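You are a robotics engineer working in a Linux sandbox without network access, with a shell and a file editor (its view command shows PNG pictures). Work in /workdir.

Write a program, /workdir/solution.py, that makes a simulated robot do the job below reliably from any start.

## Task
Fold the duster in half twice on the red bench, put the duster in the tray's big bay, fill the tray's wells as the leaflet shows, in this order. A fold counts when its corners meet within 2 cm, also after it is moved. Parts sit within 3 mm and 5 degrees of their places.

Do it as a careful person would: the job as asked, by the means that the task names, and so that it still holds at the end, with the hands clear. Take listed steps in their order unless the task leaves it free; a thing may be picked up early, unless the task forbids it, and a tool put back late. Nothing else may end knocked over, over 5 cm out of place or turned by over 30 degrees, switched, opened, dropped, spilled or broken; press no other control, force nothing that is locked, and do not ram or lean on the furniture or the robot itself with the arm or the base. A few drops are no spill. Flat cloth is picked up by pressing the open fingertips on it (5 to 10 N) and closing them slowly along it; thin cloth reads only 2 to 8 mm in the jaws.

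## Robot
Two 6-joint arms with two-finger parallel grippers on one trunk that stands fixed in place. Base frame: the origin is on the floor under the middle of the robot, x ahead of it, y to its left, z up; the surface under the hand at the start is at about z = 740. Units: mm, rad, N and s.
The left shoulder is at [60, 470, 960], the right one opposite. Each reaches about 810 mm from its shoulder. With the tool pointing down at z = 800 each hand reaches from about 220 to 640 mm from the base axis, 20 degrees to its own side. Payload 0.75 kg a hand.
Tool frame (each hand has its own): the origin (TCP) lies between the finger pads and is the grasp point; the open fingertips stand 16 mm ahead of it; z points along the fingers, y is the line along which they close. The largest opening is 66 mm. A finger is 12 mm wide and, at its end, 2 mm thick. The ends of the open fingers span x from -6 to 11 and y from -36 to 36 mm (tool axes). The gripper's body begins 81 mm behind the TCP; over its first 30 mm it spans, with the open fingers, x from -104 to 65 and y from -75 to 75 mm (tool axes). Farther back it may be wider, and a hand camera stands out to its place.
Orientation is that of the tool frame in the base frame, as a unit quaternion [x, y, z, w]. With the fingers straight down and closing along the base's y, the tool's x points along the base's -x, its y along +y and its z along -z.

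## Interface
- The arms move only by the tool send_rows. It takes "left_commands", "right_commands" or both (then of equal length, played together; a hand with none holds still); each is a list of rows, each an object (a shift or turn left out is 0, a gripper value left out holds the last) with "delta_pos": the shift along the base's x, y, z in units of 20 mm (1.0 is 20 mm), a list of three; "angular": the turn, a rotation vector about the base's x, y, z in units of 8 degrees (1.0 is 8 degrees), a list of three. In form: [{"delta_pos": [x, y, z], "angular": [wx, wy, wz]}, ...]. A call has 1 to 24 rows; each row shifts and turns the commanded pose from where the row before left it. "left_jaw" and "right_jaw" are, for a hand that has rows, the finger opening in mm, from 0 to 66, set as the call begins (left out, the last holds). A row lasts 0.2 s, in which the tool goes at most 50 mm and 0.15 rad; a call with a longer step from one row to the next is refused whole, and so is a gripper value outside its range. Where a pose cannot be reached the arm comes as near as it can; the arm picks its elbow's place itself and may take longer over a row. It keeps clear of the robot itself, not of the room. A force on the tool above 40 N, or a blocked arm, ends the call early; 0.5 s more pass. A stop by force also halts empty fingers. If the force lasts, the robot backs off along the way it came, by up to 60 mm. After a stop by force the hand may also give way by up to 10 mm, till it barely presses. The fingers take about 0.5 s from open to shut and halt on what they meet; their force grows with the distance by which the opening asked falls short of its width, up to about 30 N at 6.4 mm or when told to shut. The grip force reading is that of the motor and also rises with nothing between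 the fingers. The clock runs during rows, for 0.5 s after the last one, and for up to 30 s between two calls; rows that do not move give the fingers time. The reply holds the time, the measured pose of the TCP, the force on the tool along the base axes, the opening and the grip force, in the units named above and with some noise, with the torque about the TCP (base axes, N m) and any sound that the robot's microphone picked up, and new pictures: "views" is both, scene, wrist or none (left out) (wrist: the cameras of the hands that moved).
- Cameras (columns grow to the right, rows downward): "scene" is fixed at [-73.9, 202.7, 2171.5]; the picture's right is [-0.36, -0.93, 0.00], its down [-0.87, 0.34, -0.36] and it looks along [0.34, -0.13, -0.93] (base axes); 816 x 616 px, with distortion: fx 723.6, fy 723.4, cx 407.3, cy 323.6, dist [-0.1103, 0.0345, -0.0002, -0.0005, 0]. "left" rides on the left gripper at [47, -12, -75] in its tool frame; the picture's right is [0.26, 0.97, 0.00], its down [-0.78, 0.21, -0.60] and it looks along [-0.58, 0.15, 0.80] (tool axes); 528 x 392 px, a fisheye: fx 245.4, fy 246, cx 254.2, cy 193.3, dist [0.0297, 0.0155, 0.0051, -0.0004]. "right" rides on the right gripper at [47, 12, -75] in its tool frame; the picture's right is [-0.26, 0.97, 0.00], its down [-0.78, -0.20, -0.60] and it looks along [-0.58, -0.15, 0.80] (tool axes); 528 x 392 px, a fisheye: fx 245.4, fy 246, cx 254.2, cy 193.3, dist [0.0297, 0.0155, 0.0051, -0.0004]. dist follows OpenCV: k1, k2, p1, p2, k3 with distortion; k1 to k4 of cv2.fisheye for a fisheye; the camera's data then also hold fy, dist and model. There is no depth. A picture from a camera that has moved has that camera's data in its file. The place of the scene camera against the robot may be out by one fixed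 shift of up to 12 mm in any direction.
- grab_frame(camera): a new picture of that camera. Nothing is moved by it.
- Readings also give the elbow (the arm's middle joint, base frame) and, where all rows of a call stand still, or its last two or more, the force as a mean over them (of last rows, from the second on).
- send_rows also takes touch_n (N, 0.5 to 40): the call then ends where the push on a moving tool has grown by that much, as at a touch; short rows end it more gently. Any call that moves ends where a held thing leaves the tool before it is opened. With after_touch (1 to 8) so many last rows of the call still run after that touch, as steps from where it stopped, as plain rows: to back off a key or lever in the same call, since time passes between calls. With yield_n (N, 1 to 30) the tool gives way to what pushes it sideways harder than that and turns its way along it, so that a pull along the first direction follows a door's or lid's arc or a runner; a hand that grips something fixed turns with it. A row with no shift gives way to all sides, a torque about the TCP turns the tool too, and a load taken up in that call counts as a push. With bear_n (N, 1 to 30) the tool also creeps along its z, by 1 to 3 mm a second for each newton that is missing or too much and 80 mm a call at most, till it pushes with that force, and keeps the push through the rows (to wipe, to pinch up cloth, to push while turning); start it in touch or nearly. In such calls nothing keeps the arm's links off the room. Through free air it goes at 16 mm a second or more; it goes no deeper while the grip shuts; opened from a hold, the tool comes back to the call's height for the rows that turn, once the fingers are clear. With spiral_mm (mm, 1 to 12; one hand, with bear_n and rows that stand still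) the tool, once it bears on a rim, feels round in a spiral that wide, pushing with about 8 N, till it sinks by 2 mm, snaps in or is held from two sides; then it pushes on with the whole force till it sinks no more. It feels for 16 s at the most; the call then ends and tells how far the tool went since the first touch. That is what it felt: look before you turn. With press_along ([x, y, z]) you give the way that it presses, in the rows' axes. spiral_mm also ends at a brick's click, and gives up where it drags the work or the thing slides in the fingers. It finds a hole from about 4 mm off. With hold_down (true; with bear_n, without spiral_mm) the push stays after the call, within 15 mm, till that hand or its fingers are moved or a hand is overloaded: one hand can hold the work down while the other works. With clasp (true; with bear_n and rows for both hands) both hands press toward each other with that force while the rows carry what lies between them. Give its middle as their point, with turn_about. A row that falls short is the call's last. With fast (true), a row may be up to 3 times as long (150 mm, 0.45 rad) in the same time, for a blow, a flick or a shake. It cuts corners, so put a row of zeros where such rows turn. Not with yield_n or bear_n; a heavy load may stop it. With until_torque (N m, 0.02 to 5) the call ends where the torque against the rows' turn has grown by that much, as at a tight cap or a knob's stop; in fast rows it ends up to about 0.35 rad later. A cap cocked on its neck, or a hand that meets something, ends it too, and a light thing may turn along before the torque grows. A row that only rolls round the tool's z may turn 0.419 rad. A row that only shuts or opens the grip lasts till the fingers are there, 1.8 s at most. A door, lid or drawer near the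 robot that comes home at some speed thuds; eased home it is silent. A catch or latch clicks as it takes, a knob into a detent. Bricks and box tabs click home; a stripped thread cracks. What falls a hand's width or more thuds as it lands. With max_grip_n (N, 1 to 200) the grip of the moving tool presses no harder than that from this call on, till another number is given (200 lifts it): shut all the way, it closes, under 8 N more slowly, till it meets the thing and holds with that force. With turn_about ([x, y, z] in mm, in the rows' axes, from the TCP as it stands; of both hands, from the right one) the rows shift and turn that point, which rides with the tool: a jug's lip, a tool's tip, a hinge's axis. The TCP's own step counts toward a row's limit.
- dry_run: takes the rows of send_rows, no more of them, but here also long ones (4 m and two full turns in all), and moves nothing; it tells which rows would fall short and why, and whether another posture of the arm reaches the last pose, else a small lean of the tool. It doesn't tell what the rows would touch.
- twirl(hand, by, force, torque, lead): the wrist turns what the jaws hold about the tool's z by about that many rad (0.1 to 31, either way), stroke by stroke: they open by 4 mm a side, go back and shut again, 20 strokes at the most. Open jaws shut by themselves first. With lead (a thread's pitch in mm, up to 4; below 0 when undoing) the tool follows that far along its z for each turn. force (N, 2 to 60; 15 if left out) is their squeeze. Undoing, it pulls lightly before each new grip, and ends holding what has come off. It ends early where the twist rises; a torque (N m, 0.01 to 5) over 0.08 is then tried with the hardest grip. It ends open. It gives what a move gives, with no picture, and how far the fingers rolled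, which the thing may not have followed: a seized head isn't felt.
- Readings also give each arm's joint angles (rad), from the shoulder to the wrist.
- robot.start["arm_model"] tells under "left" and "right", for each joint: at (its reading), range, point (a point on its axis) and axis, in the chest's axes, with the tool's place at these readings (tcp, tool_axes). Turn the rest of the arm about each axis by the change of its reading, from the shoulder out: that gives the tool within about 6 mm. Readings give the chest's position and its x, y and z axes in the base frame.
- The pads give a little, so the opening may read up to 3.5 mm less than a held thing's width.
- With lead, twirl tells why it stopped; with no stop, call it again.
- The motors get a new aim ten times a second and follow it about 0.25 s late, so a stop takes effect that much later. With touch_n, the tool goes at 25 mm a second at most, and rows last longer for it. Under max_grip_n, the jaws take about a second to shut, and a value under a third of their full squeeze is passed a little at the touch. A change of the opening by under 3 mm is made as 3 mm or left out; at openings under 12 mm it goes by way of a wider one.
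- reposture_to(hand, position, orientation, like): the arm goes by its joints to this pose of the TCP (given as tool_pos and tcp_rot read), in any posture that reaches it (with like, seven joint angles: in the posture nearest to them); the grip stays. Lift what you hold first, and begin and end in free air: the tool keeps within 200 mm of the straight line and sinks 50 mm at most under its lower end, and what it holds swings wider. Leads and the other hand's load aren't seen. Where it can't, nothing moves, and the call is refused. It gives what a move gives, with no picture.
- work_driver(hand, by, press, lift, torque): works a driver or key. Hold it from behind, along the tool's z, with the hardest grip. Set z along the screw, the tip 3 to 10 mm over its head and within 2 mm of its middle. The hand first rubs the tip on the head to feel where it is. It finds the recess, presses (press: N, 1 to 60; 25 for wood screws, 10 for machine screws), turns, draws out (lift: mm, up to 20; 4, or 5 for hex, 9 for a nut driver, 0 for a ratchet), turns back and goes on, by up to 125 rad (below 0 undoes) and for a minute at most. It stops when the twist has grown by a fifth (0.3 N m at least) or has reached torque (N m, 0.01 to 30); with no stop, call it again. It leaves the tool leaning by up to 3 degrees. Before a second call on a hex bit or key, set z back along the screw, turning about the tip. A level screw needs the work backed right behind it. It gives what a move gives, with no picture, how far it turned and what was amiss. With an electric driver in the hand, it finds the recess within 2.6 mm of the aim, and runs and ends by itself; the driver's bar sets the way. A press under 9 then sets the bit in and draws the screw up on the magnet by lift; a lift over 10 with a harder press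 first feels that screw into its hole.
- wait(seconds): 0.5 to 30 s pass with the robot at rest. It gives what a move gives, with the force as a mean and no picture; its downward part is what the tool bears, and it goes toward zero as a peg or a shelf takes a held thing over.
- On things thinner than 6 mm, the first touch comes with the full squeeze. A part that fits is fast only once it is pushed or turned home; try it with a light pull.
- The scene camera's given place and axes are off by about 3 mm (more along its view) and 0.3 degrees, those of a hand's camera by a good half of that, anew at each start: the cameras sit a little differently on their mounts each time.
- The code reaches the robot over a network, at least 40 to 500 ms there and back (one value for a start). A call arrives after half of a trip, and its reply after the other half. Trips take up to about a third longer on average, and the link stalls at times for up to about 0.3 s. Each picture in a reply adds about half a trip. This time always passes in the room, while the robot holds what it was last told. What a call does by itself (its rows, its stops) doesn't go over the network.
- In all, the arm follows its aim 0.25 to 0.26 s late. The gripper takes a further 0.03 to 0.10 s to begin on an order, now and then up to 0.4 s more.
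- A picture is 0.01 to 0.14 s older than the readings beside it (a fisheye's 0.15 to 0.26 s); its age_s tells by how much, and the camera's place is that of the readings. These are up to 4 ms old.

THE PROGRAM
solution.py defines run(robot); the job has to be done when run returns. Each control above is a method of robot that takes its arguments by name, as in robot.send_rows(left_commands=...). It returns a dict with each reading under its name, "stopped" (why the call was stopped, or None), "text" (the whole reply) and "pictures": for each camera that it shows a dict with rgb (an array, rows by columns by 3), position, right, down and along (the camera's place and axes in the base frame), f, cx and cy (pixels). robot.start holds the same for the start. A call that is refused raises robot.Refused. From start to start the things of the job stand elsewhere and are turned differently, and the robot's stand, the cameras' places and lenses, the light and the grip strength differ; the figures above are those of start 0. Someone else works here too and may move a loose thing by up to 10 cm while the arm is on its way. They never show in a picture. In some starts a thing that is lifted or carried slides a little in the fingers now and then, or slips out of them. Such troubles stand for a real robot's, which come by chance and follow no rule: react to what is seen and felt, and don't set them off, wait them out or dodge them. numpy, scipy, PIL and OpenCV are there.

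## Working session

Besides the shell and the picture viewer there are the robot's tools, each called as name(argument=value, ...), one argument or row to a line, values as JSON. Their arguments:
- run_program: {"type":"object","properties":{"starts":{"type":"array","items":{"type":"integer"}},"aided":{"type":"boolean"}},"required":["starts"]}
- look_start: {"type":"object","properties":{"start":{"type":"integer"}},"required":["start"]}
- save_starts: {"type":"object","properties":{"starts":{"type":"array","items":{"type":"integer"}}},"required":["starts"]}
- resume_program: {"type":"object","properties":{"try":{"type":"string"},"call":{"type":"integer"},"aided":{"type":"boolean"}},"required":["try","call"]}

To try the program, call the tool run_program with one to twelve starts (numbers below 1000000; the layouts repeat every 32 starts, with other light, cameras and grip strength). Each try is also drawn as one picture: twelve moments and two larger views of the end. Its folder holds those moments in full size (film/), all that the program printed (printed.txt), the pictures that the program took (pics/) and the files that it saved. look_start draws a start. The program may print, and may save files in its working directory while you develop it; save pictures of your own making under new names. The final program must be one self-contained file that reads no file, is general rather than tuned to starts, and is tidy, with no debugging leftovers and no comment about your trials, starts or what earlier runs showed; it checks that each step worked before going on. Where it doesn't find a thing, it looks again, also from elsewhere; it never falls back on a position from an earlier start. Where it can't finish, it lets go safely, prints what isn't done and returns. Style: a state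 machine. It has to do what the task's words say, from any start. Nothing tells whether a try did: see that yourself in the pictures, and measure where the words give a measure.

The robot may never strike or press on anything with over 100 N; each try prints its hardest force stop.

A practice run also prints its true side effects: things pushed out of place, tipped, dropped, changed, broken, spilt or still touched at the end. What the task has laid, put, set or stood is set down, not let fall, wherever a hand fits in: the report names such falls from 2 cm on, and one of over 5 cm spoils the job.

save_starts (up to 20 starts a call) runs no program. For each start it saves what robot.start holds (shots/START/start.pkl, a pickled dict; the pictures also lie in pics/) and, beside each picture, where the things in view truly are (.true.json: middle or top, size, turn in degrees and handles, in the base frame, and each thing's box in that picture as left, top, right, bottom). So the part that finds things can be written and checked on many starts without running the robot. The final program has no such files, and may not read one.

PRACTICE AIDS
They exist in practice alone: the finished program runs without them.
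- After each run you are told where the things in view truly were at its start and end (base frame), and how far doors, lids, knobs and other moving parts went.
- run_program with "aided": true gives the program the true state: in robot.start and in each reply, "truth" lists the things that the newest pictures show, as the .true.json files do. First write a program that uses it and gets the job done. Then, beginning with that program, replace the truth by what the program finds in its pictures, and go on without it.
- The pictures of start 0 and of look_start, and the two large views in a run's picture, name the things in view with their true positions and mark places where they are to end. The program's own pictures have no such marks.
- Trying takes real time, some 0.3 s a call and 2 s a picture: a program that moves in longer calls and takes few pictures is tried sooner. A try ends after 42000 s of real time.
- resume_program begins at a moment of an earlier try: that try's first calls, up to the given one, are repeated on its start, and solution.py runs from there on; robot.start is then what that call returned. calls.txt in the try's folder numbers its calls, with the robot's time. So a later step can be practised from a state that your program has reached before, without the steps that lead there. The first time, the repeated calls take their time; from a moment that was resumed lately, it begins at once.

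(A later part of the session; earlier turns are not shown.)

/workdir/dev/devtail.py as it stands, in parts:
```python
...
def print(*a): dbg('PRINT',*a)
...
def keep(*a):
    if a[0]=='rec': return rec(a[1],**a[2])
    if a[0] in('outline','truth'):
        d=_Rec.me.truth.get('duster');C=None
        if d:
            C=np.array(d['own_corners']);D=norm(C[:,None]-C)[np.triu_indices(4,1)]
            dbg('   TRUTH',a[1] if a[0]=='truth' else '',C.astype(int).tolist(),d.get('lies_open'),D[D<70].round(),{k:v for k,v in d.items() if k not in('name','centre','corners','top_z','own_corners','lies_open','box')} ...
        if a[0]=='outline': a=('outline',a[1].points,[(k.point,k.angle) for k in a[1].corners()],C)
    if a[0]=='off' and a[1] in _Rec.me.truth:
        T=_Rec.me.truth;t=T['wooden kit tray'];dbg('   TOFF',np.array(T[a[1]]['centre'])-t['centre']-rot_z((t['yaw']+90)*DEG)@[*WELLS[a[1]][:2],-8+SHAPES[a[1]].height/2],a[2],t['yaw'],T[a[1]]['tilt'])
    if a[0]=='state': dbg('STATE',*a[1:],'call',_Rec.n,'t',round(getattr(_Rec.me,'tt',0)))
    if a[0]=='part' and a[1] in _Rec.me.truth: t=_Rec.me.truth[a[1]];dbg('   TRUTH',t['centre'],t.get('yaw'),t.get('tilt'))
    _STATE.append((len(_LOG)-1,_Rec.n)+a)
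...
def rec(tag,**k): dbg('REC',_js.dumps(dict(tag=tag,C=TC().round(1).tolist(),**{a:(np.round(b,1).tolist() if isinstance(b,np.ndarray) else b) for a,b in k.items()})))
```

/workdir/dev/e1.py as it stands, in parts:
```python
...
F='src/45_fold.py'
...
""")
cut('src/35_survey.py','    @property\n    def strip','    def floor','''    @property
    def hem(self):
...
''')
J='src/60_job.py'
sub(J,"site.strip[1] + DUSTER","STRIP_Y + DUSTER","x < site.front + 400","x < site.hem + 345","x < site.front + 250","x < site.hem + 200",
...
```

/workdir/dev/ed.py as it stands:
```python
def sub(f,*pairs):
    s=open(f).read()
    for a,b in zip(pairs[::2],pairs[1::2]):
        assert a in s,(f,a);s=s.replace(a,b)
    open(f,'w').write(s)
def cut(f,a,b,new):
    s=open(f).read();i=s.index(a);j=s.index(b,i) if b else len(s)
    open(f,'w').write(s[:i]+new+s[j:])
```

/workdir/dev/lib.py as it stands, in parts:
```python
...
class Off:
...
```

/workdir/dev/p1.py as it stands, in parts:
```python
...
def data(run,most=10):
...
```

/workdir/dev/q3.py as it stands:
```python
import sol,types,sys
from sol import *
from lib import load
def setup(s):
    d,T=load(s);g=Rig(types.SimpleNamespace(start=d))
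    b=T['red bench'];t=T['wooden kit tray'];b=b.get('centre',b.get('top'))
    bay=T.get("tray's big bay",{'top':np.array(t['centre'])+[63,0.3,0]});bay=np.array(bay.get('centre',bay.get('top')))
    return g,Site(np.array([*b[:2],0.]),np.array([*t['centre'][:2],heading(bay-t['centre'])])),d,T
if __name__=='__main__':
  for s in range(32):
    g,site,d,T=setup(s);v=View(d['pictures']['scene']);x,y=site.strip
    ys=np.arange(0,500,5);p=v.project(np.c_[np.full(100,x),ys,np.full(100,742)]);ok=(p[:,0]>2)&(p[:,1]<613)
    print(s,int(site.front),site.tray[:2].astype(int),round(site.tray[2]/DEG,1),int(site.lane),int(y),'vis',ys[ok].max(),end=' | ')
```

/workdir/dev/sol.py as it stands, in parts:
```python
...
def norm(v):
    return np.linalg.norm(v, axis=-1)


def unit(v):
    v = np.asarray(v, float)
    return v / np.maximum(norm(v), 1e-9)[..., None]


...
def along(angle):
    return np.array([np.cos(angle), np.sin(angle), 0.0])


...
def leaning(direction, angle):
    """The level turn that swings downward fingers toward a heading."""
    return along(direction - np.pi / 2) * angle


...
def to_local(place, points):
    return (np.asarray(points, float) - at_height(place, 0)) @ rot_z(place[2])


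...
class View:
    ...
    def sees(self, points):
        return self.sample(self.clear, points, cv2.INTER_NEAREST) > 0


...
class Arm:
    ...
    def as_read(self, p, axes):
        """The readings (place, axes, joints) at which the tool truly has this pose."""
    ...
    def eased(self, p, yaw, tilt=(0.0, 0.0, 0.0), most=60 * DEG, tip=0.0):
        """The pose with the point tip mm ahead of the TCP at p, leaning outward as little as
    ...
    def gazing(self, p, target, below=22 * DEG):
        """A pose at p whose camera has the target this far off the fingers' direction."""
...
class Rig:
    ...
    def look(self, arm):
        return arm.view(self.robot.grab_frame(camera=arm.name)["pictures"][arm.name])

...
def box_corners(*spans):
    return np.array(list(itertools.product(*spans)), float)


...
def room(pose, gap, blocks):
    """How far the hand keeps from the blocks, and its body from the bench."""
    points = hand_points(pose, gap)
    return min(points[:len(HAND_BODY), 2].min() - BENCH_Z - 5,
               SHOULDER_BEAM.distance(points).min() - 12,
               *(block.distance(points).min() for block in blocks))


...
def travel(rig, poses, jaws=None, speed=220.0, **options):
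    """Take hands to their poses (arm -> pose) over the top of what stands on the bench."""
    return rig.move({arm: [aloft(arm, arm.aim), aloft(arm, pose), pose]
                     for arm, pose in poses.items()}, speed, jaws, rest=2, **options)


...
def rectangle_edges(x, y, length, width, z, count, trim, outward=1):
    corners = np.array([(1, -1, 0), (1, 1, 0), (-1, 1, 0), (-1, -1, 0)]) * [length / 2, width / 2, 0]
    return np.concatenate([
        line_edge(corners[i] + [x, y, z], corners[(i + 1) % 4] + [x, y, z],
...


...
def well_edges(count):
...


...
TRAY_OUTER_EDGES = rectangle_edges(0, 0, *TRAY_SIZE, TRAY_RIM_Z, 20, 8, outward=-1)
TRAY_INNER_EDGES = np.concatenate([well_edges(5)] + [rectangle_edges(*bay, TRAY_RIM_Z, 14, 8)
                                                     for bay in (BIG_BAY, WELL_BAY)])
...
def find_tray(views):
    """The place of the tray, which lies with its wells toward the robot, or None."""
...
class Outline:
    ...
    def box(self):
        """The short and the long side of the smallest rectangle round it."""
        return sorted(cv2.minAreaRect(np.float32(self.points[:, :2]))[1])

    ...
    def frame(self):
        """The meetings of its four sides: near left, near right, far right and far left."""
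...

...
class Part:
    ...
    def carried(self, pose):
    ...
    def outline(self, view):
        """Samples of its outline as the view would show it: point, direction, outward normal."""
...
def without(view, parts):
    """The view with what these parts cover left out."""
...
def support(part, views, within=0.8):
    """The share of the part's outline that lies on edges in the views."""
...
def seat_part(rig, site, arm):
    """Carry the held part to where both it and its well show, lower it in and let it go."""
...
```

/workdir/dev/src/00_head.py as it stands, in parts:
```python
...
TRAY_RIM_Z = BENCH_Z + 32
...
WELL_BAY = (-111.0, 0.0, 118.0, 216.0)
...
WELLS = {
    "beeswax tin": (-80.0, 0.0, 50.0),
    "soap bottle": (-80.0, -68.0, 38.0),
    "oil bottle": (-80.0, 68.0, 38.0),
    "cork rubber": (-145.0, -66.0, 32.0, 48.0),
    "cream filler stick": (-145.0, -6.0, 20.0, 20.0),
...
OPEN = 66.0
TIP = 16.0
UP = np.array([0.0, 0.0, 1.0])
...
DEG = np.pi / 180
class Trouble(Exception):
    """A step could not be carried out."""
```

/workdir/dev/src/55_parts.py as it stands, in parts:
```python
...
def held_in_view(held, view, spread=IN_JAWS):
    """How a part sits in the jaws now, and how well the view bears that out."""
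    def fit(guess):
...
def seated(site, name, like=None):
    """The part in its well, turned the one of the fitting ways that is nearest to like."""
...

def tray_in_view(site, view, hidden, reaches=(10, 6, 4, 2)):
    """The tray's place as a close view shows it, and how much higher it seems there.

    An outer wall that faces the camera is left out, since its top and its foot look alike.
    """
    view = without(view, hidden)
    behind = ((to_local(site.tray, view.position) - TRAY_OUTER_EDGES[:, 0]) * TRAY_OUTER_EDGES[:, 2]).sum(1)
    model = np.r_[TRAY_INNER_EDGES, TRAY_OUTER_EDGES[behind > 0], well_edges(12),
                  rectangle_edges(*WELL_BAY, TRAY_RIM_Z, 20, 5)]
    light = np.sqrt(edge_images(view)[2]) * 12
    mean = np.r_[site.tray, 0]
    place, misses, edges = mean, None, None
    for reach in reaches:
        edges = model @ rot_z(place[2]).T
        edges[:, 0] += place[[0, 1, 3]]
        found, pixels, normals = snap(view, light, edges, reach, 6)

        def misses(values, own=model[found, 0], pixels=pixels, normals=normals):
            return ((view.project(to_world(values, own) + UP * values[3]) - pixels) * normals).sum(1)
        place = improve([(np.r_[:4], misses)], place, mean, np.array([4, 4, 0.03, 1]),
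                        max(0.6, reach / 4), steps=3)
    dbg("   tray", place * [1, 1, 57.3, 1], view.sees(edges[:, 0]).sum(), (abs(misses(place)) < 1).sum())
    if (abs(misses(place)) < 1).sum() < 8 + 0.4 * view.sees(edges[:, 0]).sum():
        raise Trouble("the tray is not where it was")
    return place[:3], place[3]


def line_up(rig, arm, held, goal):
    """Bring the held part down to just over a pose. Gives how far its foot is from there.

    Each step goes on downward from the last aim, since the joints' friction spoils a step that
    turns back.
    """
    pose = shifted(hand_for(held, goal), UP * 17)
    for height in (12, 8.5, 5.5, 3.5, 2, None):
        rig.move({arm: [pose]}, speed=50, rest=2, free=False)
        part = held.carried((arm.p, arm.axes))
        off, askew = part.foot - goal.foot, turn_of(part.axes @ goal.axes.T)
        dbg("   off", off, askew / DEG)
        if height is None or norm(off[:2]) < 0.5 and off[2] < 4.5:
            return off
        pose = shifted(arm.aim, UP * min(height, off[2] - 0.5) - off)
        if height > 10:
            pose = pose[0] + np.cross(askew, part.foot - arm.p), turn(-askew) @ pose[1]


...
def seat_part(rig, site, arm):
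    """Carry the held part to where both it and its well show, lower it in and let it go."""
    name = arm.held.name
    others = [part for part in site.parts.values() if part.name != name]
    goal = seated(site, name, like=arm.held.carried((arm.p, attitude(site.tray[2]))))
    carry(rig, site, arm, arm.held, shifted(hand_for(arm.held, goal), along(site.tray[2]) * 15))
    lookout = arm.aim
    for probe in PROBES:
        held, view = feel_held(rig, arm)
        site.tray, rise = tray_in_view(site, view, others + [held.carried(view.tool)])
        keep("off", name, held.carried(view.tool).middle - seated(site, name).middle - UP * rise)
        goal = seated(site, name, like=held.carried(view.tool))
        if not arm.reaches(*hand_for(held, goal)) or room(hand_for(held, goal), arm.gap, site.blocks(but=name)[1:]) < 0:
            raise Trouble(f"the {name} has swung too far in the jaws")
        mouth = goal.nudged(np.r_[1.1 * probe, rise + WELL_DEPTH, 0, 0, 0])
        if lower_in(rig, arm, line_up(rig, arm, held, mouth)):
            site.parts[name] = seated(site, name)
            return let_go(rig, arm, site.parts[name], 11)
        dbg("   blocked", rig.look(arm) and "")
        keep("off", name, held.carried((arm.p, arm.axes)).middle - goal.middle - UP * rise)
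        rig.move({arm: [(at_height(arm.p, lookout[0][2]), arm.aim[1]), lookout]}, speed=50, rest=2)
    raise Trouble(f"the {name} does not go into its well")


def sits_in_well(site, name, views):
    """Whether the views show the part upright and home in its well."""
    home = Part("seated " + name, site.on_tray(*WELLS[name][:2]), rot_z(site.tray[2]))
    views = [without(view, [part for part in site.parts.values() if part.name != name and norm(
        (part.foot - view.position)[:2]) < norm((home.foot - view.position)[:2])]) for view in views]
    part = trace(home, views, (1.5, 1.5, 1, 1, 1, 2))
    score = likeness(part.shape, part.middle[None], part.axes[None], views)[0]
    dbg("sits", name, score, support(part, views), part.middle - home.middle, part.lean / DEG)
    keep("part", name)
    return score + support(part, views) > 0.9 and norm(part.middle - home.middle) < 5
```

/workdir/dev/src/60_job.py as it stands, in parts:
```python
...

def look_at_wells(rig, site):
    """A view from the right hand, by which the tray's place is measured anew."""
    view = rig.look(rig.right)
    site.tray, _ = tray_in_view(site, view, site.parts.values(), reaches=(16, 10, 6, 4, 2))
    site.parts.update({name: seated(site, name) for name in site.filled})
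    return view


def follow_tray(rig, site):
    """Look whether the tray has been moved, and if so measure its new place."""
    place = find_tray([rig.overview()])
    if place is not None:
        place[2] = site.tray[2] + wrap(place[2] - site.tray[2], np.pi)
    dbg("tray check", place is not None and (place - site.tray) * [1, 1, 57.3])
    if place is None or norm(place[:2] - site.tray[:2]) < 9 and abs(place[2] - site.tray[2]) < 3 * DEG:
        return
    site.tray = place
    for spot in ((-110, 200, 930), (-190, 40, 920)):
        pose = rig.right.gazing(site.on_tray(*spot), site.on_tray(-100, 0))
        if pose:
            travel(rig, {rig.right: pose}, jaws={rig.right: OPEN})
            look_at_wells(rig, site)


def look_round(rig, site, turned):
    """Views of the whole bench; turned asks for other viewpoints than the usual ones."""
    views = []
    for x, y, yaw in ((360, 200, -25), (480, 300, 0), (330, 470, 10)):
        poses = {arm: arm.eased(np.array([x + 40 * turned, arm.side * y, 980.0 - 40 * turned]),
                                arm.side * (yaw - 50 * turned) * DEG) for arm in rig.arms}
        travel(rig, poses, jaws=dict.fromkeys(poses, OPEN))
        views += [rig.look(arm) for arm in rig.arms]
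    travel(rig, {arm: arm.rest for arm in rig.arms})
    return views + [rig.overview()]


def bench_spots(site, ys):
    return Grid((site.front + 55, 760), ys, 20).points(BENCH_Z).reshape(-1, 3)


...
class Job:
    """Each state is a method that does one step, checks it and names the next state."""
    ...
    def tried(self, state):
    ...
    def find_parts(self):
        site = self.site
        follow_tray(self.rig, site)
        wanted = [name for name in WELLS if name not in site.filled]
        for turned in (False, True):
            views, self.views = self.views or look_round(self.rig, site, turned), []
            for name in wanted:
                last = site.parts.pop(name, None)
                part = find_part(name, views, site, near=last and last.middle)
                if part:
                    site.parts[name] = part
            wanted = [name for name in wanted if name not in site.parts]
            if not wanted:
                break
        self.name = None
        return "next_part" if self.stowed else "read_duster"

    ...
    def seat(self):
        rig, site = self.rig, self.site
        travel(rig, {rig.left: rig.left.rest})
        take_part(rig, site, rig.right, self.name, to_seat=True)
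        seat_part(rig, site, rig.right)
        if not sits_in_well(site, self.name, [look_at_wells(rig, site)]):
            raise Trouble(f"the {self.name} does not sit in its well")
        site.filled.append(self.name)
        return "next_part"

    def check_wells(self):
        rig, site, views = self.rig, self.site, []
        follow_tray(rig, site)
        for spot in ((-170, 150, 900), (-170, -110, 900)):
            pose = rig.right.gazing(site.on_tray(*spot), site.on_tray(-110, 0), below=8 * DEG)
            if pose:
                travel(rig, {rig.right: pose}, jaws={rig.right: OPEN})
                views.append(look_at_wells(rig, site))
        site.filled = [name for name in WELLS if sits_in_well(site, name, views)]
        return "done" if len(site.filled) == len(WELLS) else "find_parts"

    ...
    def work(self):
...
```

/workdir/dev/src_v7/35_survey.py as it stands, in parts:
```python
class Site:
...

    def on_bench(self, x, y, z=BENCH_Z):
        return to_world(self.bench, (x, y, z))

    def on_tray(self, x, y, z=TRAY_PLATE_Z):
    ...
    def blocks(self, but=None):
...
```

```bash
cd /workdir/dev && cat > e2.py <<'E'
from ed import *
cut('src/55_parts.py','def tray_in_view','    light = np.sqrt','''def fit_tray(site, view, hidden, reaches):
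    """The share of the tray's edges that a close view shows near their supposed place, and that
    place refined: x, y, yaw and how much higher it seems.

    An outer wall that faces the camera is left out, since its top and its foot look alike.
    """
    view = without(view, hidden + [seated(site, name) for name in site.filled])
    behind = ((to_local(site.tray, view.position) - TRAY_OUTER_EDGES[:, 0]) * TRAY_OUTER_EDGES[:, 2]).sum(1)
    model = np.r_[TRAY_INNER_EDGES, TRAY_OUTER_EDGES[behind > 0], well_edges(12),
                  rectangle_edges(*WELL_BAY, TRAY_RIM_Z, 20, 5)]
''')
cut('src/55_parts.py','    if (abs(misses(place)) < 1).sum() < 8','def line_up','''    return (abs(misses(place)) < 1).sum() / (view.sees(edges[:, 0]).sum() + 10), place


def measure_tray(site, view, hidden):
    """Measure the tray's place anew in a close view. Gives how much higher it seems there."""
    share, place = fit_tray(site, view, hidden, (14, 9, 6, 4, 2))
    if share < 0.7:
        share, place = max((fit_tray(site.with_tray(site.tray + step), view, hidden, (14, 9, 6, 4, 2))
                            for step in box_corners(*[range(-28, 29, 14)] * 2, [0])), key=lambda fit: fit[0])
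    if share < 0.55:
        raise Trouble("the tray is not where it was")
    site.tray = place[:3]
    site.parts.update({name: seated(site, name) for name in site.filled})
    return place[3]


''')
sub('src/55_parts.py','''    others = [part for part in site.parts.values() if part.name != name]
''','','site.tray, rise = tray_in_view(site, view, others + [held.carried(view.tool)])','rise = measure_tray(site, view, [held.carried(view.tool)])',
'''            site.parts[name] = seated(site, name)
''','''            site.parts[name] = seated(site, name)
            site.filled.append(name)
''','''"""Whether the views show the part upright and home in its well."""''','''"""Whether the views show the part upright and home in its well; less proof will do for one
    that was felt to go home."""''',
'    return score + support(part, views) > 0.9 and norm(part.middle - home.middle) < 5','''    return (score + support(part, views) > (0.9 if name in site.filled else 1.15)
            and norm(part.middle - home.middle) < 4.5)''')
sub('src/35_survey.py','    def on_bench(','''    def with_tray(self, place):
        site = copy.copy(self)
        site.tray = place
        return site

    def on_bench(''')
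cut('src/60_job.py','def look_at_wells','def look_round','')
sub('src/60_job.py','def bench_spots','''def view_wells(rig, site, y):
    """A view of the wells from this y of the tray, by which the tray's place is measured anew.
    If the tray is not there, it is searched for."""
    pose = rig.right.gazing(site.on_tray(-170, y, 900), site.on_tray(-110, 0), below=8 * DEG)
    if pose:
        travel(rig, {rig.right: pose}, jaws={rig.right: OPEN})
    view = rig.look(rig.right)
    try:
        measure_tray(site, view, [])
    except Trouble:
        place = find_tray(look_round(rig, site, turned=False))
        site.tray = site.tray if place is None else place
        raise
    return view


def bench_spots''','''        site = self.site
        follow_tray(self.rig, site)
''','''        site = self.site
''','''        follow_tray(rig, site)
        stow(''','''        view_wells(rig, site, 150)
        stow(''','''        if not sits_in_well(site, self.name, [look_at_wells(rig, site)]):
            raise Trouble(f"the {self.name} does not sit in its well")
        site.filled.append(self.name)
        return "next_part"
''','''        view = rig.look(rig.right)
        measure_tray(site, view, [])
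        return "next_part" if sits_in_well(site, self.name, [view]) else "check_wells"
''')
cut('src/60_job.py','        rig, site, views = self.rig, self.site, []','        site.filled = [name','''        site = self.site
        views = [view_wells(self.rig, site, y) for y in (150, -110)]
''')
E
python3 e2.py; cat > exp31.py <<'E'

class Job3(Job):
    def peek(s,tag,**k):
        g=s.rig;F=s.outline.frame();L=g.left;d=unit(F[2]-F[0])
        for yaw,h,t,a in ((-45,60,0,25),(-70,14,25,-35)):
            p=L.eased(F[0]+along(yaw*DEG)*a+UP*h,yaw*DEG,leaning(yaw*DEG,t*DEG),tip=TIP,most=0)
            if p and room(p,OPEN,s.site.blocks())>5: travel(g,{L:p},jaws={L:OPEN});g.look(L);keep('peek',F)
        rec(tag,F=F,**k);travel(g,{L:L.rest})
    def smooth(s):
        global WIPE_HEIGHT
        WIPE_HEIGHT=int(RNG.choice([4,1]));rec('F2',h=WIPE_HEIGHT)
        return Job.smooth(s)
    def stow(s):
        if s.tried('stow')==1: s.peek('X',box=np.array(s.outline.box()))
        return Job.stow(s)
    def check_bay(s):
        r=Job.check_bay(s);rec('near');return r
    def read_duster(s): return 'done' if s.rig.robot.tt>800 else Job.read_duster(s)
    def next_part(s): return 'done' if s.rig.robot.tt>1400 else Job.next_part(s)
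def run(robot):
    global RNG
    RNG=np.random.default_rng(int(abs(robot.start['left_tool_pos'][0])*1000+robot.start['right_tool_pos'][2]*10))
    Job3(robot).work()
E
./build.sh final; python3 lint.py; ./build.sh exp31.py; python3 - <<'E'
from p1 import *
last=[0]
sol.dbg=lambda *a: last.__setitem__(0,a)
S=[]
for d in data('050',1):
    v=d['view'];s=d['site'];name=d['name'];s.filled=list(WELLS)[:list(WELLS).index(name)];s.tray=d['tray'][:3]
    p=held_in_view(d['held'],v)[0].carried(v.tool)
    try: r=measure_tray(s,v,[p])
    except Trouble: print('T',d['st'],d['i']);continue
    t=d['T']['wooden kit tray'];tt=np.r_[t['centre'][:2],(t['yaw']+90)*DEG]
    e=to_local(s.tray,p.middle)-UP*r-to_local(tt,np.array(d['T'][name]['centre']));S.append(fit_tray(s,v,[p],(4,2))[0])
    if norm(e)>1.4: print(d['st'],d['i'],name,e,S[-1])
print(np.sort(S)[:8])
E
```

```text
unused ['lattice', 'run']
unused attrs []
36 408 soap bottle [ 1.29  0.56 -0.18] 0.944954128440367
36 873 soap bottle [ 0.57 -1.36 -0.81] 0.5845272206303725
39 413 oil bottle [ 1.37 -0.31 -0.38] 0.9527777777777777
39 516 cream filler stick [-1.39  0.1   2.37] 0.9551569506726457
40 459 oil bottle [ 1.26  0.17 -1.01] 0.9545454545454546
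42 353 soap bottle [ 0.94 -0.71 -1.05] 0.9471544715447154
[0.58 0.81 0.84 0.9  0.9  0.9  0.9  0.91]
```

```bash
cd /workdir/dev && cat > fake.py <<'E'
from p1 import *
def fake(g):
    def send(rows,jaws=None,**k):
        for a in rows:
            p,ax,q=a.as_read(*a.aim);a.read_pose=p,ax;a.joints=q;a.p,a.axes=a.aim;a.force=np.zeros(3)
        for a,x in (jaws or {}).items(): a.gap=max(x,2)
        return True
    g.send=send
E
cat > t1.py <<'E'
from fake import *
from q3 import setup
sol.VERBOSE=True
for st in (22,9):
    g,site,d,T=setup(st);fake(g);sol.press=lambda *a:0
    for a in (115,27): smooth(g,site,np.array([site.hem+a-10,site.strip_y-12,742]),along(86*DEG))
o=Off('050',54);g=o.rig;s=o.site;s.filled=list(WELLS)[:4]
d=next(d for d in data('050',1) if d['st']=='54' and d['i']==499);v=o.view(499);fake(g);g.look=lambda a:v;g.right.held=d['held']
seat_part(g,s,g.right);print(s.filled);g.look=lambda a:o.view(538);print(sits_in_well(s,'cream filler stick',[view_wells(g,s,150)]))
E
python3 t1.py | cut -c1-150
```

```text
   smoothed [(86, 28), (-94, 21)]
   smoothed [(86, 28), (-94, 21)]
   smoothed [(86, 28), (-94, 21)]
   smoothed [(86, 28), (-94, 21)]
carry 13 [48, 48, 48]
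   held 0.9494006226190674 [ 0.15 -0.02 -0.8 ] [-0.38  0.14  0.59]
   tray [ 469.11 -254.32   -0.07   -0.2 ] 193 193
   off [-0.  0. 17.] [0. 0. 0.]
   off [ 0. -0. 12.] [-0. -0.  0.]
   off [0.  0.  8.5] [-0. -0.  0.]
   off [0.  0.  5.5] [-0. -0.  0.]
   off [0.  0.  3.5] [-0. -0.  0.]
   in [ 0.   0.  -4.5] [0. 0. 0.]
   in [ 0.   0.  -9.5] [0. 0. 0.]
   in [  0.    0.  -16.5] [0. 0. 0.]
['beeswax tin', 'soap bottle', 'oil bottle', 'cork rubber', 'cream filler stick']
   tray [ 469.12 -253.9    -0.03   -0.24] 228 220
sits cream filler stick 0.6811261301371277 0.8923299818644301 [-0.72 -0.83  0.16] 0.8312478713246488
True
```

run_program(
  starts=[69,70,71,75,77,78,80,81,82,83,84,87],
  aided=true,
)

```text
start 69: the program ran to its end; ended at 1225 s after 734 calls; force stops 0; side effects: none; picture: runs/054_start69/film.png
truly, at the start (base frame, mm): duster middle [592.0, 29.0, 756.0], its own corners [[552.0, 136.0, 741.0], [588.0, 42.0, 741.0], [671.0, -122.0, 741.0], [517.0, 56.0, 741.0]], 30% lying open; red bench top [640.0, 0.0, 740.0], turned -90.0 degrees; tray's big bay top [581.0, -305.0, 748.0], turned -90.0 degrees; oil bottle middle [447.0, 431.0, 785.0], turned -155.0 degrees; beeswax tin middle [666.0, 414.0, 758.0], turned -17.0 degrees; soap bottle middle [567.0, 413.0, 785.0], turned 164.0 degrees; black filler stick middle [423.0, 226.0, 768.0], turned 161.0 degrees; red filler stick middle [379.0, 504.0, 768.0], turned -71.0 degrees; cream filler stick middle [472.0, 175.0, 768.0], turned 56.0 degrees; cork rubber middle [694.0, 305.0, 765.0], turned 119.0 degrees
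truly, at the end (base frame, mm): duster middle [592.0, -314.0, 753.0], its own corners [[513.0, -232.0, 749.0], [531.0, -248.0, 760.0], [529.0, -233.0, 759.0], [518.0, -232.0, 754.0]], 25% lying open; red bench top [640.0, 0.0, 740.0], turned -90.0 degrees; tray's big bay top [581.0, -305.0, 748.0], turned -90.0 degrees; oil bottle middle [437.0, -237.0, 793.0], turned 157.0 degrees; beeswax tin middle [438.0, -306.0, 766.0], turned -36.0 degrees; soap bottle middle [438.0, -374.0, 793.0], turned 116.0 degrees; black filler stick middle [392.0, -227.0, 773.0], turned -134.0 degrees; red filler stick middle [373.0, -269.0, 776.0], turned -180.0 degrees; cream filler stick middle [372.0, -311.0, 776.0], turned -1.0 degrees; cork rubber middle [373.0, -372.0, 773.0], turned 90.0 degrees; wooden kit tray middle [518.0, -305.0, 756.0], turned -90.0 degrees

start 70: the program ran to its end; ended at 1074 s after 624 calls; force stops 0; side effects: none; picture: runs/054_start70/film.png
truly, at the start (base frame, mm): duster middle [509.0, -80.0, 757.0], its own corners [[474.0, 30.0, 741.0], [503.0, -67.0, 741.0], [572.0, -231.0, 741.0], [477.0, -55.0, 748.0]], 26% lying open; red bench top [590.0, -100.0, 740.0], turned -90.0 degrees; tray's big bay top [531.0, -405.0, 748.0], turned -90.0 degrees; oil bottle middle [541.0, 347.0, 785.0], turned 70.0 degrees; beeswax tin middle [394.0, 71.0, 758.0], turned 31.0 degrees; soap bottle middle [561.0, 267.0, 785.0], turned -111.0 degrees; black filler stick middle [503.0, 169.0, 768.0], turned -102.0 degrees; red filler stick middle [323.0, 51.0, 768.0], turned 113.0 degrees; cream filler stick middle [348.0, 201.0, 768.0], turned 115.0 degrees; cork rubber middle [352.0, 289.0, 765.0], turned -64.0 degrees; wooden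 kit tray middle [468.0, -405.0, 756.0], turned -90.0 degrees
truly, at the end (base frame, mm): duster middle [533.0, -436.0, 753.0], its own corners [[466.0, -346.0, 749.0], [463.0, -392.0, 759.0], [472.0, -351.0, 759.0], [469.0, -343.0, 750.0]], 26% lying open; red bench top [590.0, -100.0, 740.0], turned -90.0 degrees; tray's big bay top [531.0, -405.0, 748.0], turned -90.0 degrees; oil bottle middle [389.0, -336.0, 793.0], turned 24.0 degrees; beeswax tin middle [388.0, -404.0, 766.0], turned 33.0 degrees; soap bottle middle [387.0, -473.0, 793.0], turned -138.0 degrees; black filler stick middle [323.0, -325.0, 776.0], turned 180.0 degrees; red filler stick middle [323.0, -368.0, 776.0], turned 90.0 degrees; cream filler stick middle [323.0, -411.0, 776.0], turned 90.0 degrees; cork rubber middle [323.0, -471.0, 773.0], turned -90.0 degrees; wooden kit tray middle [468.0, -405.0, 756.0], turned -90.0 degrees

start 71: the program ran to its end; ended at 1163 s after 654 calls; force stops 0; side effects: none; picture: runs/054_start71/film.png
truly, at the start (base frame, mm): duster middle [546.0, -59.0, 755.0], its own corners [[518.0, 62.0, 741.0], [527.0, -48.0, 741.0], [599.0, -209.0, 741.0], [496.0, -30.0, 741.0]], 28% lying open; red bench top [590.0, -100.0, 740.0], turned -90.0 degrees; tray's big bay top [531.0, -405.0, 748.0], turned -90.0 degrees; oil bottle middle [466.0, 359.0, 785.0], turned -125.0 degrees; beeswax tin middle [400.0, 249.0, 758.0], turned 131.0 degrees; soap bottle middle [343.0, 121.0, 785.0], turned -89.0 degrees; black filler stick middle [297.0, 83.0, 768.0], turned -37.0 degrees; red filler stick middle [578.0, 194.0, 768.0], turned -107.0 degrees; cream filler stick middle [284.0, 295.0, 768.0], turned -112.0 degrees;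 cork rubber middle [652.0, 320.0, 765.0], turned -153.0 degrees; wooden kit tray middle [468.0, -405.0, 756.0], turned -90.0 degrees
truly, at the end (base frame, mm): duster middle [533.0, -422.0, 752.0], its own corners [[464.0, -345.0, 750.0], [465.0, -353.0, 766.0], [463.0, -332.0, 760.0], [465.0, -352.0, 750.0]], 26% lying open; red bench top [590.0, -100.0, 740.0], turned -90.0 degrees; tray's big bay top [531.0, -405.0, 748.0], turned -90.0 degrees; oil bottle middle [389.0, -336.0, 793.0], turned -158.0 degrees; beeswax tin middle [389.0, -406.0, 766.0], turned 71.0 degrees; soap bottle middle [389.0, -472.0, 793.0], turned -91.0 degrees; black filler stick middle [323.0, -325.0, 776.0], turned 179.0 degrees; red filler stick middle [323.0, -369.0, 776.0], turned 179.0 degrees; cream filler stick middle [324.0, -411.0, 776.0], turned 180.0 degrees; cork rubber middle [324.0, -472.0, 773.0], turned 90.0 degrees; wooden kit tray middle [468.0, -405.0, 756.0], turned -90.0 degrees

start 75: the program ran to its end; ended at 1092 s after 642 calls; force stops 0; side effects: none; picture: runs/054_start75/film.png
truly, at the start (base frame, mm): duster middle [461.0, -91.0, 758.0], its own corners [[450.0, 31.0, 741.0], [466.0, -70.0, 740.0], [528.0, -226.0, 741.0], [384.0, -91.0, 741.0]], 29% lying open; red bench top [590.0, -100.0, 740.0], turned -90.0 degrees; tray's big bay top [531.0, -405.0, 748.0], turned -90.0 degrees; oil bottle middle [527.0, 158.0, 785.0], turned -33.0 degrees; beeswax tin middle [344.0, 168.0, 758.0], turned 42.0 degrees; soap bottle middle [449.0, 376.0, 785.0], turned -34.0 degrees; black filler stick middle [667.0, 164.0, 768.0], turned 91.0 degrees; red filler stick middle [337.0, 231.0, 768.0], turned -103.0 degrees;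 cream filler stick middle [663.0, 209.0, 768.0], turned 154.0 degrees; cork rubber middle [398.0, 271.0, 765.0], turned 41.0 degrees; wooden kit tray middle [468.0, -405.0, 756.0], turned -90.0 degrees
truly, at the end (base frame, mm): duster middle [545.0, -414.0, 752.0], its own corners [[479.0, -323.0, 752.0], [491.0, -336.0, 762.0], [490.0, -324.0, 758.0], [484.0, -323.0, 752.0]], 26% lying open; red bench top [590.0, -100.0, 740.0], turned -90.0 degrees; tray's big bay top [532.0, -405.0, 748.0], turned -90.0 degrees; oil bottle middle [388.0, -337.0, 793.0], turned -58.0 degrees; beeswax tin middle [389.0, -404.0, 766.0], turned 119.0 degrees; soap bottle middle [390.0, -472.0, 793.0], turned -80.0 degrees; black filler stick middle [324.0, -324.0, 776.0], turned 0.0 degrees; red filler stick middle [324.0, -367.0, 776.0], turned 180.0 degrees; cream filler stick middle [323.0, -411.0, 776.0], turned 0.0 degrees; cork rubber middle [325.0, -470.0, 773.0], turned -90.0 degrees; wooden kit tray middle [469.0, -405.0, 756.0], turned -90.0 degrees

start 77: the program ran to its end; ended at 896 s after 469 calls; force stops 0; side effects: none; picture: runs/054_start77/film.png
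truly, at the start (base frame, mm): duster middle [554.0, -74.0, 752.0], its own corners [[519.0, 46.0, 743.0], [553.0, -48.0, 740.0], [617.0, -225.0, 741.0], [488.0, -77.0, 741.0]], 28% lying open; red bench top [590.0, -100.0, 740.0], turned -90.0 degrees; tray's big bay top [531.0, -405.0, 748.0], turned -90.0 degrees; oil bottle middle [626.0, 306.0, 785.0], turned 155.0 degrees; beeswax tin middle [334.0, 95.0, 758.0], turned 66.0 degrees; soap bottle middle [503.0, 103.0, 785.0], turned -113.0 degrees; black filler stick middle [556.0, 188.0, 768.0], turned 2.0 degrees; red filler stick middle [397.0, 130.0, 768.0], turned 45.0 degrees; cream filler stick middle [565.0, 376.0, 768.0], turned -165.0 degrees; cork rubber middle [381.0, 378.0, 765.0], turned 2.0 degrees; wooden kit tray middle [468.0, -405.0, 756.0], turned -90.0 degrees
truly, at the end (base frame, mm): duster middle [484.0, 37.0, 743.0], its own corners [[588.0, -103.0, 764.0], [379.0, -82.0, 742.0], [320.0, 176.0, 741.0], [578.0, 180.0, 776.0]], 79% lying open; red bench top [590.0, -100.0, 740.0], turned -90.0 degrees; tray's big bay top [531.0, -405.0, 748.0], turned -90.0 degrees; oil bottle middle [636.0, 322.0, 785.0], turned 160.0 degrees; beeswax tin middle [293.0, 342.0, 758.0], turned 8.0 degrees; soap bottle middle [493.0, 342.0, 785.0], turned -90.0 degrees; black filler stick middle [563.0, 451.0, 749.0], turned 75.0 degrees; red filler stick middle [395.0, 461.0, 768.0], turned 88.0 degrees; cream filler stick middle [565.0, 376.0, 768.0], turned -165.0 degrees; cork rubber middle [381.0, 378.0, 765.0], turned 2.0 degrees; wooden kit tray middle [468.0, -405.0, 756.0], turned -90.0 degrees

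start 78: the program ran to its end; ended at 969 s after 424 calls; force stops 0; side effects: none; picture: runs/054_start78/film.png
truly, at the start (base frame, mm): duster middle [515.0, -49.0, 753.0], its own corners [[457.0, 64.0, 741.0], [518.0, -9.0, 746.0], [634.0, -186.0, 741.0], [431.0, -58.0, 741.0]], 31% lying open; red bench top [590.0, -100.0, 740.0], turned -90.0 degrees; tray's big bay top [531.0, -405.0, 748.0], turned -90.0 degrees; oil bottle middle [456.0, 288.0, 785.0], turned -108.0 degrees; beeswax tin middle [553.0, 159.0, 758.0], turned -35.0 degrees; soap bottle middle [585.0, 289.0, 785.0], turned 151.0 degrees; black filler stick middle [312.0, 20.0, 768.0], turned 64.0 degrees; red filler stick middle [324.0, 274.0, 768.0], turned -66.0 degrees; cream filler stick middle [384.0, 115.0, 768.0], turned -67.0 degrees; cork rubber middle [490.0, 398.0, 765.0], turned 55.0 degrees; wooden kit tray middle [468.0, -405.0, 756.0], turned -90.0 degrees
truly, at the end (base frame, mm): duster middle [540.0, -421.0, 753.0], its own corners [[470.0, -353.0, 759.0], [477.0, -337.0, 754.0], [465.0, -342.0, 753.0], [470.0, -342.0, 752.0]], 25% lying open; red bench top [590.0, -100.0, 740.0], turned -90.0 degrees; tray's big bay top [531.0, -405.0, 748.0], turned -90.0 degrees; oil bottle middle [416.0, 334.0, 785.0], turned -108.0 degrees; beeswax tin middle [600.0, 414.0, 758.0], turned -51.0 degrees; soap bottle middle [580.0, 335.0, 785.0], turned 157.0 degrees; black filler stick middle [343.0, 351.0, 749.0], turned 63.0 degrees; red filler stick middle [318.0, 456.0, 768.0], turned -22.0 degrees; cream filler stick middle [399.0, 456.0, 768.0], turned -2.0 degrees; cork rubber middle [490.0, 398.0, 765.0], turned 55.0 degrees; wooden kit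 tray middle [468.0, -405.0, 756.0], turned -90.0 degrees

start 80: the program ran to its end; ended at 924 s after 578 calls; force stops 0; side effects: none; picture: runs/054_start80/film.png
truly, at the start (base frame, mm): duster middle [525.0, 27.0, 756.0], its own corners [[452.0, 119.0, 741.0], [517.0, 39.0, 740.0], [660.0, -94.0, 741.0], [448.0, 34.0, 741.0]], 31% lying open; red bench top [590.0, 0.0, 740.0], turned -90.0 degrees; tray's big bay top [531.0, -305.0, 748.0], turned -90.0 degrees; oil bottle middle [406.0, 319.0, 785.0], turned 51.0 degrees; beeswax tin middle [569.0, 432.0, 758.0], turned -21.0 degrees; soap bottle middle [728.0, 327.0, 785.0], turned -93.0 degrees; black filler stick middle [396.0, 506.0, 768.0], turned 160.0 degrees; red filler stick middle [283.0, 247.0, 768.0], turned 100.0 degrees; cream filler stick middle [327.0, 408.0, 768.0], turned 51.0 degrees; cork rubber middle [520.0, 256.0, 765.0], turned -58.0 degrees; wooden kit tray middle [468.0, -305.0, 756.0], turned -90.0 degrees
truly, at the end (base frame, mm): duster middle [518.0, -332.0, 752.0], its own corners [[446.0, -246.0, 749.0], [450.0, -249.0, 750.0], [441.0, -253.0, 751.0], [431.0, -313.0, 771.0]], 26% lying open; red bench top [590.0, 0.0, 740.0], turned -90.0 degrees; tray's big bay top [531.0, -305.0, 748.0], turned -90.0 degrees; oil bottle middle [388.0, -236.0, 793.0], turned 15.0 degrees; beeswax tin middle [389.0, -305.0, 766.0], turned -80.0 degrees; soap bottle middle [389.0, -372.0, 793.0], turned -139.0 degrees; black filler stick middle [323.0, -226.0, 776.0], turned 89.0 degrees; red filler stick middle [324.0, -268.0, 776.0], turned 0.0 degrees; cream filler stick middle [323.0, -311.0, 776.0], turned 0.0 degrees; cork rubber middle [324.0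, -371.0, 773.0], turned -90.0 degrees; wooden kit tray middle [468.0, -305.0, 756.0], turned -90.0 degrees

start 81: the program ran to its end; ended at 824 s after 423 calls; force stops 0; side effects: none; picture: runs/054_start81/film.png
truly, at the start (base frame, mm): duster middle [503.0, -114.0, 754.0], its own corners [[458.0, -2.0, 741.0], [503.0, -95.0, 741.0], [600.0, -250.0, 741.0], [422.0, -106.0, 741.0]], 30% lying open; red bench top [590.0, -150.0, 740.0], turned -90.0 degrees; tray's big bay top [531.0, -455.0, 748.0], turned -90.0 degrees; oil bottle middle [652.0, 97.0, 785.0], turned -73.0 degrees; beeswax tin middle [569.0, 59.0, 758.0], turned 42.0 degrees; soap bottle middle [401.0, 235.0, 785.0], turned 127.0 degrees; black filler stick middle [321.0, 101.0, 768.0], turned -40.0 degrees; red filler stick middle [451.0, 358.0, 768.0], turned 53.0 degrees; cream filler stick middle [537.0, 229.0, 768.0], turned 13.0 degrees; cork rubber middle [293.0, 340.0, 765.0], turned -12.0 degrees; wooden kit tray middle [468.0, -455.0, 756.0], turned -90.0 degrees
truly, at the end (base frame, mm): duster middle [557.0, -470.0, 753.0], its own corners [[489.0, -380.0, 752.0], [526.0, -380.0, 765.0], [502.0, -397.0, 759.0], [498.0, -384.0, 749.0]], 26% lying open; red bench top [590.0, -150.0, 740.0], turned -90.0 degrees; tray's big bay top [531.0, -455.0, 748.0], turned -90.0 degrees; oil bottle middle [659.0, 341.0, 785.0], turned -56.0 degrees; beeswax tin middle [579.0, 339.0, 758.0], turned 68.0 degrees; soap bottle middle [396.0, 420.0, 785.0], turned 148.0 degrees; black filler stick middle [314.0, 441.0, 768.0], turned -6.0 degrees; red filler stick middle [451.0, 358.0, 768.0], turned 53.0 degrees; cream filler stick middle [539.0, 441.0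, 768.0], turned -3.0 degrees; cork rubber middle [293.0, 340.0, 765.0], turned -12.0 degrees; wooden kit tray middle [468.0, -455.0, 756.0], turned -90.0 degrees

start 82: the program ran to its end; ended at 1044 s after 643 calls; force stops 0; side effects: none; picture: runs/054_start82/film.png
truly, at the start (base frame, mm): duster middle [531.0, -23.0, 756.0], its own corners [[486.0, 87.0, 741.0], [523.0, -11.0, 741.0], [608.0, -186.0, 741.0], [490.0, 13.0, 743.0]], 29% lying open; red bench top [640.0, -50.0, 740.0], turned -90.0 degrees; tray's big bay top [581.0, -355.0, 748.0], turned -90.0 degrees; oil bottle middle [527.0, 276.0, 785.0], turned 114.0 degrees; beeswax tin middle [413.0, 464.0, 758.0], turned -5.0 degrees; soap bottle middle [644.0, 410.0, 785.0], turned -152.0 degrees; black filler stick middle [677.0, 143.0, 768.0], turned -142.0 degrees; red filler stick middle [519.0, 166.0, 768.0], turned -74.0 degrees; cream filler stick middle [758.0, 321.0, 768.0], turned -99.0 degrees; cork rubber middle [412.0, 259.0, 765.0], turned 180.0 degrees; wooden kit tray middle [518.0, -355.0, 756.0], turned -90.0 degrees
truly, at the end (base frame, mm): duster middle [590.0, -368.0, 751.0], its own corners [[509.0, -290.0, 749.0], [524.0, -294.0, 764.0], [524.0, -289.0, 759.0], [515.0, -292.0, 751.0]], 26% lying open; red bench top [640.0, -50.0, 740.0], turned -90.0 degrees; tray's big bay top [581.0, -355.0, 748.0], turned -90.0 degrees; oil bottle middle [439.0, -286.0, 793.0], turned 80.0 degrees; beeswax tin middle [438.0, -355.0, 766.0], turned -74.0 degrees; soap bottle middle [439.0, -422.0, 793.0], turned 160.0 degrees; black filler stick middle [677.0, 143.0, 768.0], turned -142.0 degrees; red filler stick middle [374.0, -317.0, 776.0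], turned -90.0 degrees; cream filler stick middle [373.0, -360.0, 776.0], turned 180.0 degrees; cork rubber middle [373.0, -422.0, 773.0], turned 90.0 degrees; wooden kit tray middle [518.0, -355.0, 756.0], turned -90.0 degrees

start 83: the program ran to its end; ended at 1417 s after 793 calls; force stops 0; side effects: none; picture: runs/054_start83/film.png
truly, at the start (base frame, mm): duster middle [525.0, -107.0, 755.0], its own corners [[499.0, 5.0, 741.0], [537.0, -79.0, 741.0], [556.0, -251.0, 741.0], [450.0, -110.0, 741.0]], 28% lying open; red bench top [590.0, -100.0, 740.0], turned -90.0 degrees; tray's big bay top [531.0, -405.0, 748.0], turned -90.0 degrees; oil bottle middle [423.0, 274.0, 785.0], turned 57.0 degrees; beeswax tin middle [441.0, 82.0, 758.0], turned 17.0 degrees; soap bottle middle [375.0, 424.0, 785.0], turned 87.0 degrees; black filler stick middle [508.0, 115.0, 768.0], turned 85.0 degrees; red filler stick middle [316.0, 266.0, 768.0], turned 120.0 degrees; cream filler stick middle [306.0, 213.0, 768.0], turned 142.0 degrees; cork rubber middle [613.0, 219.0, 765.0], turned -145.0 degrees; wooden kit tray middle [468.0, -405.0, 756.0], turned -90.0 degrees
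truly, at the end (base frame, mm): duster middle [538.0, -417.0, 752.0], its own corners [[483.0, -321.0, 753.0], [464.0, -345.0, 752.0], [453.0, -365.0, 758.0], [472.0, -322.0, 749.0]], 27% lying open; red bench top [590.0, -100.0, 740.0], turned -90.0 degrees; tray's big bay top [531.0, -405.0, 748.0], turned -90.0 degrees; oil bottle middle [389.0, -337.0, 793.0], turned 30.0 degrees; beeswax tin middle [388.0, -405.0, 766.0], turned -74.0 degrees; soap bottle middle [388.0, -473.0, 793.0], turned 41.0 degrees; black filler stick middle [484.0, 456.0, 768.0], turned 87.0 degrees; red filler stick middle [315.0, -249.0, 749.0], turned 120.0 degrees; cream filler stick middle [324.0, -411.0, 776.0], turned 90.0 degrees; cork rubber middle [322.0, -471.0, 773.0], turned 90.0 degrees; wooden kit tray middle [468.0, -405.0, 756.0], turned -90.0 degrees

start 84: the program ran to its end; ended at 1178 s after 702 calls; force stops 0; side effects: none; picture: runs/054_start84/film.png
truly, at the start (base frame, mm): duster middle [462.0, 29.0, 756.0], its own corners [[459.0, 164.0, 741.0], [482.0, 65.0, 741.0], [529.0, -130.0, 741.0], [409.0, 46.0, 741.0]], 31% lying open; red bench top [590.0, 0.0, 740.0], turned -90.0 degrees; tray's big bay top [531.0, -305.0, 748.0], turned -90.0 degrees; oil bottle middle [299.0, 344.0, 785.0], turned -74.0 degrees; beeswax tin middle [331.0, 259.0, 758.0], turned -4.0 degrees; soap bottle middle [385.0, 165.0, 785.0], turned -54.0 degrees; black filler stick middle [532.0, 403.0, 768.0], turned -118.0 degrees; red filler stick middle [600.0, 329.0, 768.0], turned 14.0 degrees; cream filler stick middle [674.0, 454.0, 768.0], turned 168.0 degrees; cork rubber middle [563.0, 500.0, 765.0], turned 77.0 degrees; wooden kit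 tray middle [468.0, -305.0, 756.0], turned -90.0 degrees
truly, at the end (base frame, mm): duster middle [545.0, -310.0, 752.0], its own corners [[487.0, -215.0, 749.0], [475.0, -241.0, 759.0], [479.0, -226.0, 754.0], [495.0, -216.0, 753.0]], 26% lying open; red bench top [590.0, 0.0, 740.0], turned -90.0 degrees; tray's big bay top [531.0, -305.0, 748.0], turned -90.0 degrees; oil bottle middle [388.0, -236.0, 793.0], turned -100.0 degrees; beeswax tin middle [388.0, -305.0, 766.0], turned -125.0 degrees; soap bottle middle [388.0, -373.0, 793.0], turned -69.0 degrees; black filler stick middle [306.0, -214.0, 779.0], turned -108.0 degrees; red filler stick middle [323.0, -268.0, 776.0], turned -90.0 degrees; cream filler stick middle [324.0, -310.0, 776.0], turned 91.0 degrees; cork rubber middle [323.0, -370.0, 773.0], turned 90.0 degrees; wooden kit tray middle [468.0, -305.0, 756.0], turned -90.0 degrees

start 87: the program ran to its end; ended at 1295 s after 740 calls; force stops 0; side effects: none; picture: runs/054_start87/film.png
truly, at the start (base frame, mm): duster middle [586.0, 29.0, 756.0], its own corners [[571.0, 133.0, 741.0], [582.0, 24.0, 740.0], [630.0, -106.0, 768.0], [572.0, 85.0, 772.0]], 20% lying open; red bench top [640.0, 0.0, 740.0], turned -90.0 degrees; tray's big bay top [581.0, -305.0, 748.0], turned -90.0 degrees; oil bottle middle [738.0, 367.0, 785.0], turned 39.0 degrees; beeswax tin middle [543.0, 181.0, 758.0], turned 79.0 degrees; soap bottle middle [437.0, 346.0, 785.0], turned 47.0 degrees; black filler stick middle [637.0, 511.0, 768.0], turned -52.0 degrees; red filler stick middle [370.0, 215.0, 768.0], turned -142.0 degrees; cream filler stick middle [438.0, 462.0, 768.0], turned -127.0 degrees; cork rubber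 middle [643.0, 275.0, 765.0], turned -116.0 degrees; wooden kit tray middle [518.0, -305.0, 756.0], turned -90.0 degrees
truly, at the end (base frame, mm): duster middle [598.0, -319.0, 752.0], its own corners [[523.0, -247.0, 750.0], [529.0, -248.0, 749.0], [530.0, -238.0, 753.0], [536.0, -225.0, 750.0]], 26% lying open; red bench top [640.0, 0.0, 740.0], turned -90.0 degrees; tray's big bay top [581.0, -305.0, 748.0], turned -90.0 degrees; oil bottle middle [438.0, -238.0, 793.0], turned -12.0 degrees; beeswax tin middle [437.0, -305.0, 766.0], turned 27.0 degrees; soap bottle middle [437.0, -373.0, 793.0], turned 9.0 degrees; black filler stick middle [637.0, 511.0, 768.0], turned -52.0 degrees; red filler stick middle [389.0, -231.0, 773.0], turned -10.0 degrees; cream filler stick middle [373.0, -310.0, 776.0], turned 180.0 degrees; cork rubber middle [373.0, -371.0, 773.0], turned -90.0 degrees; wooden kit tray middle [518.0, -305.0, 756.0], turned -90.0 degrees
```

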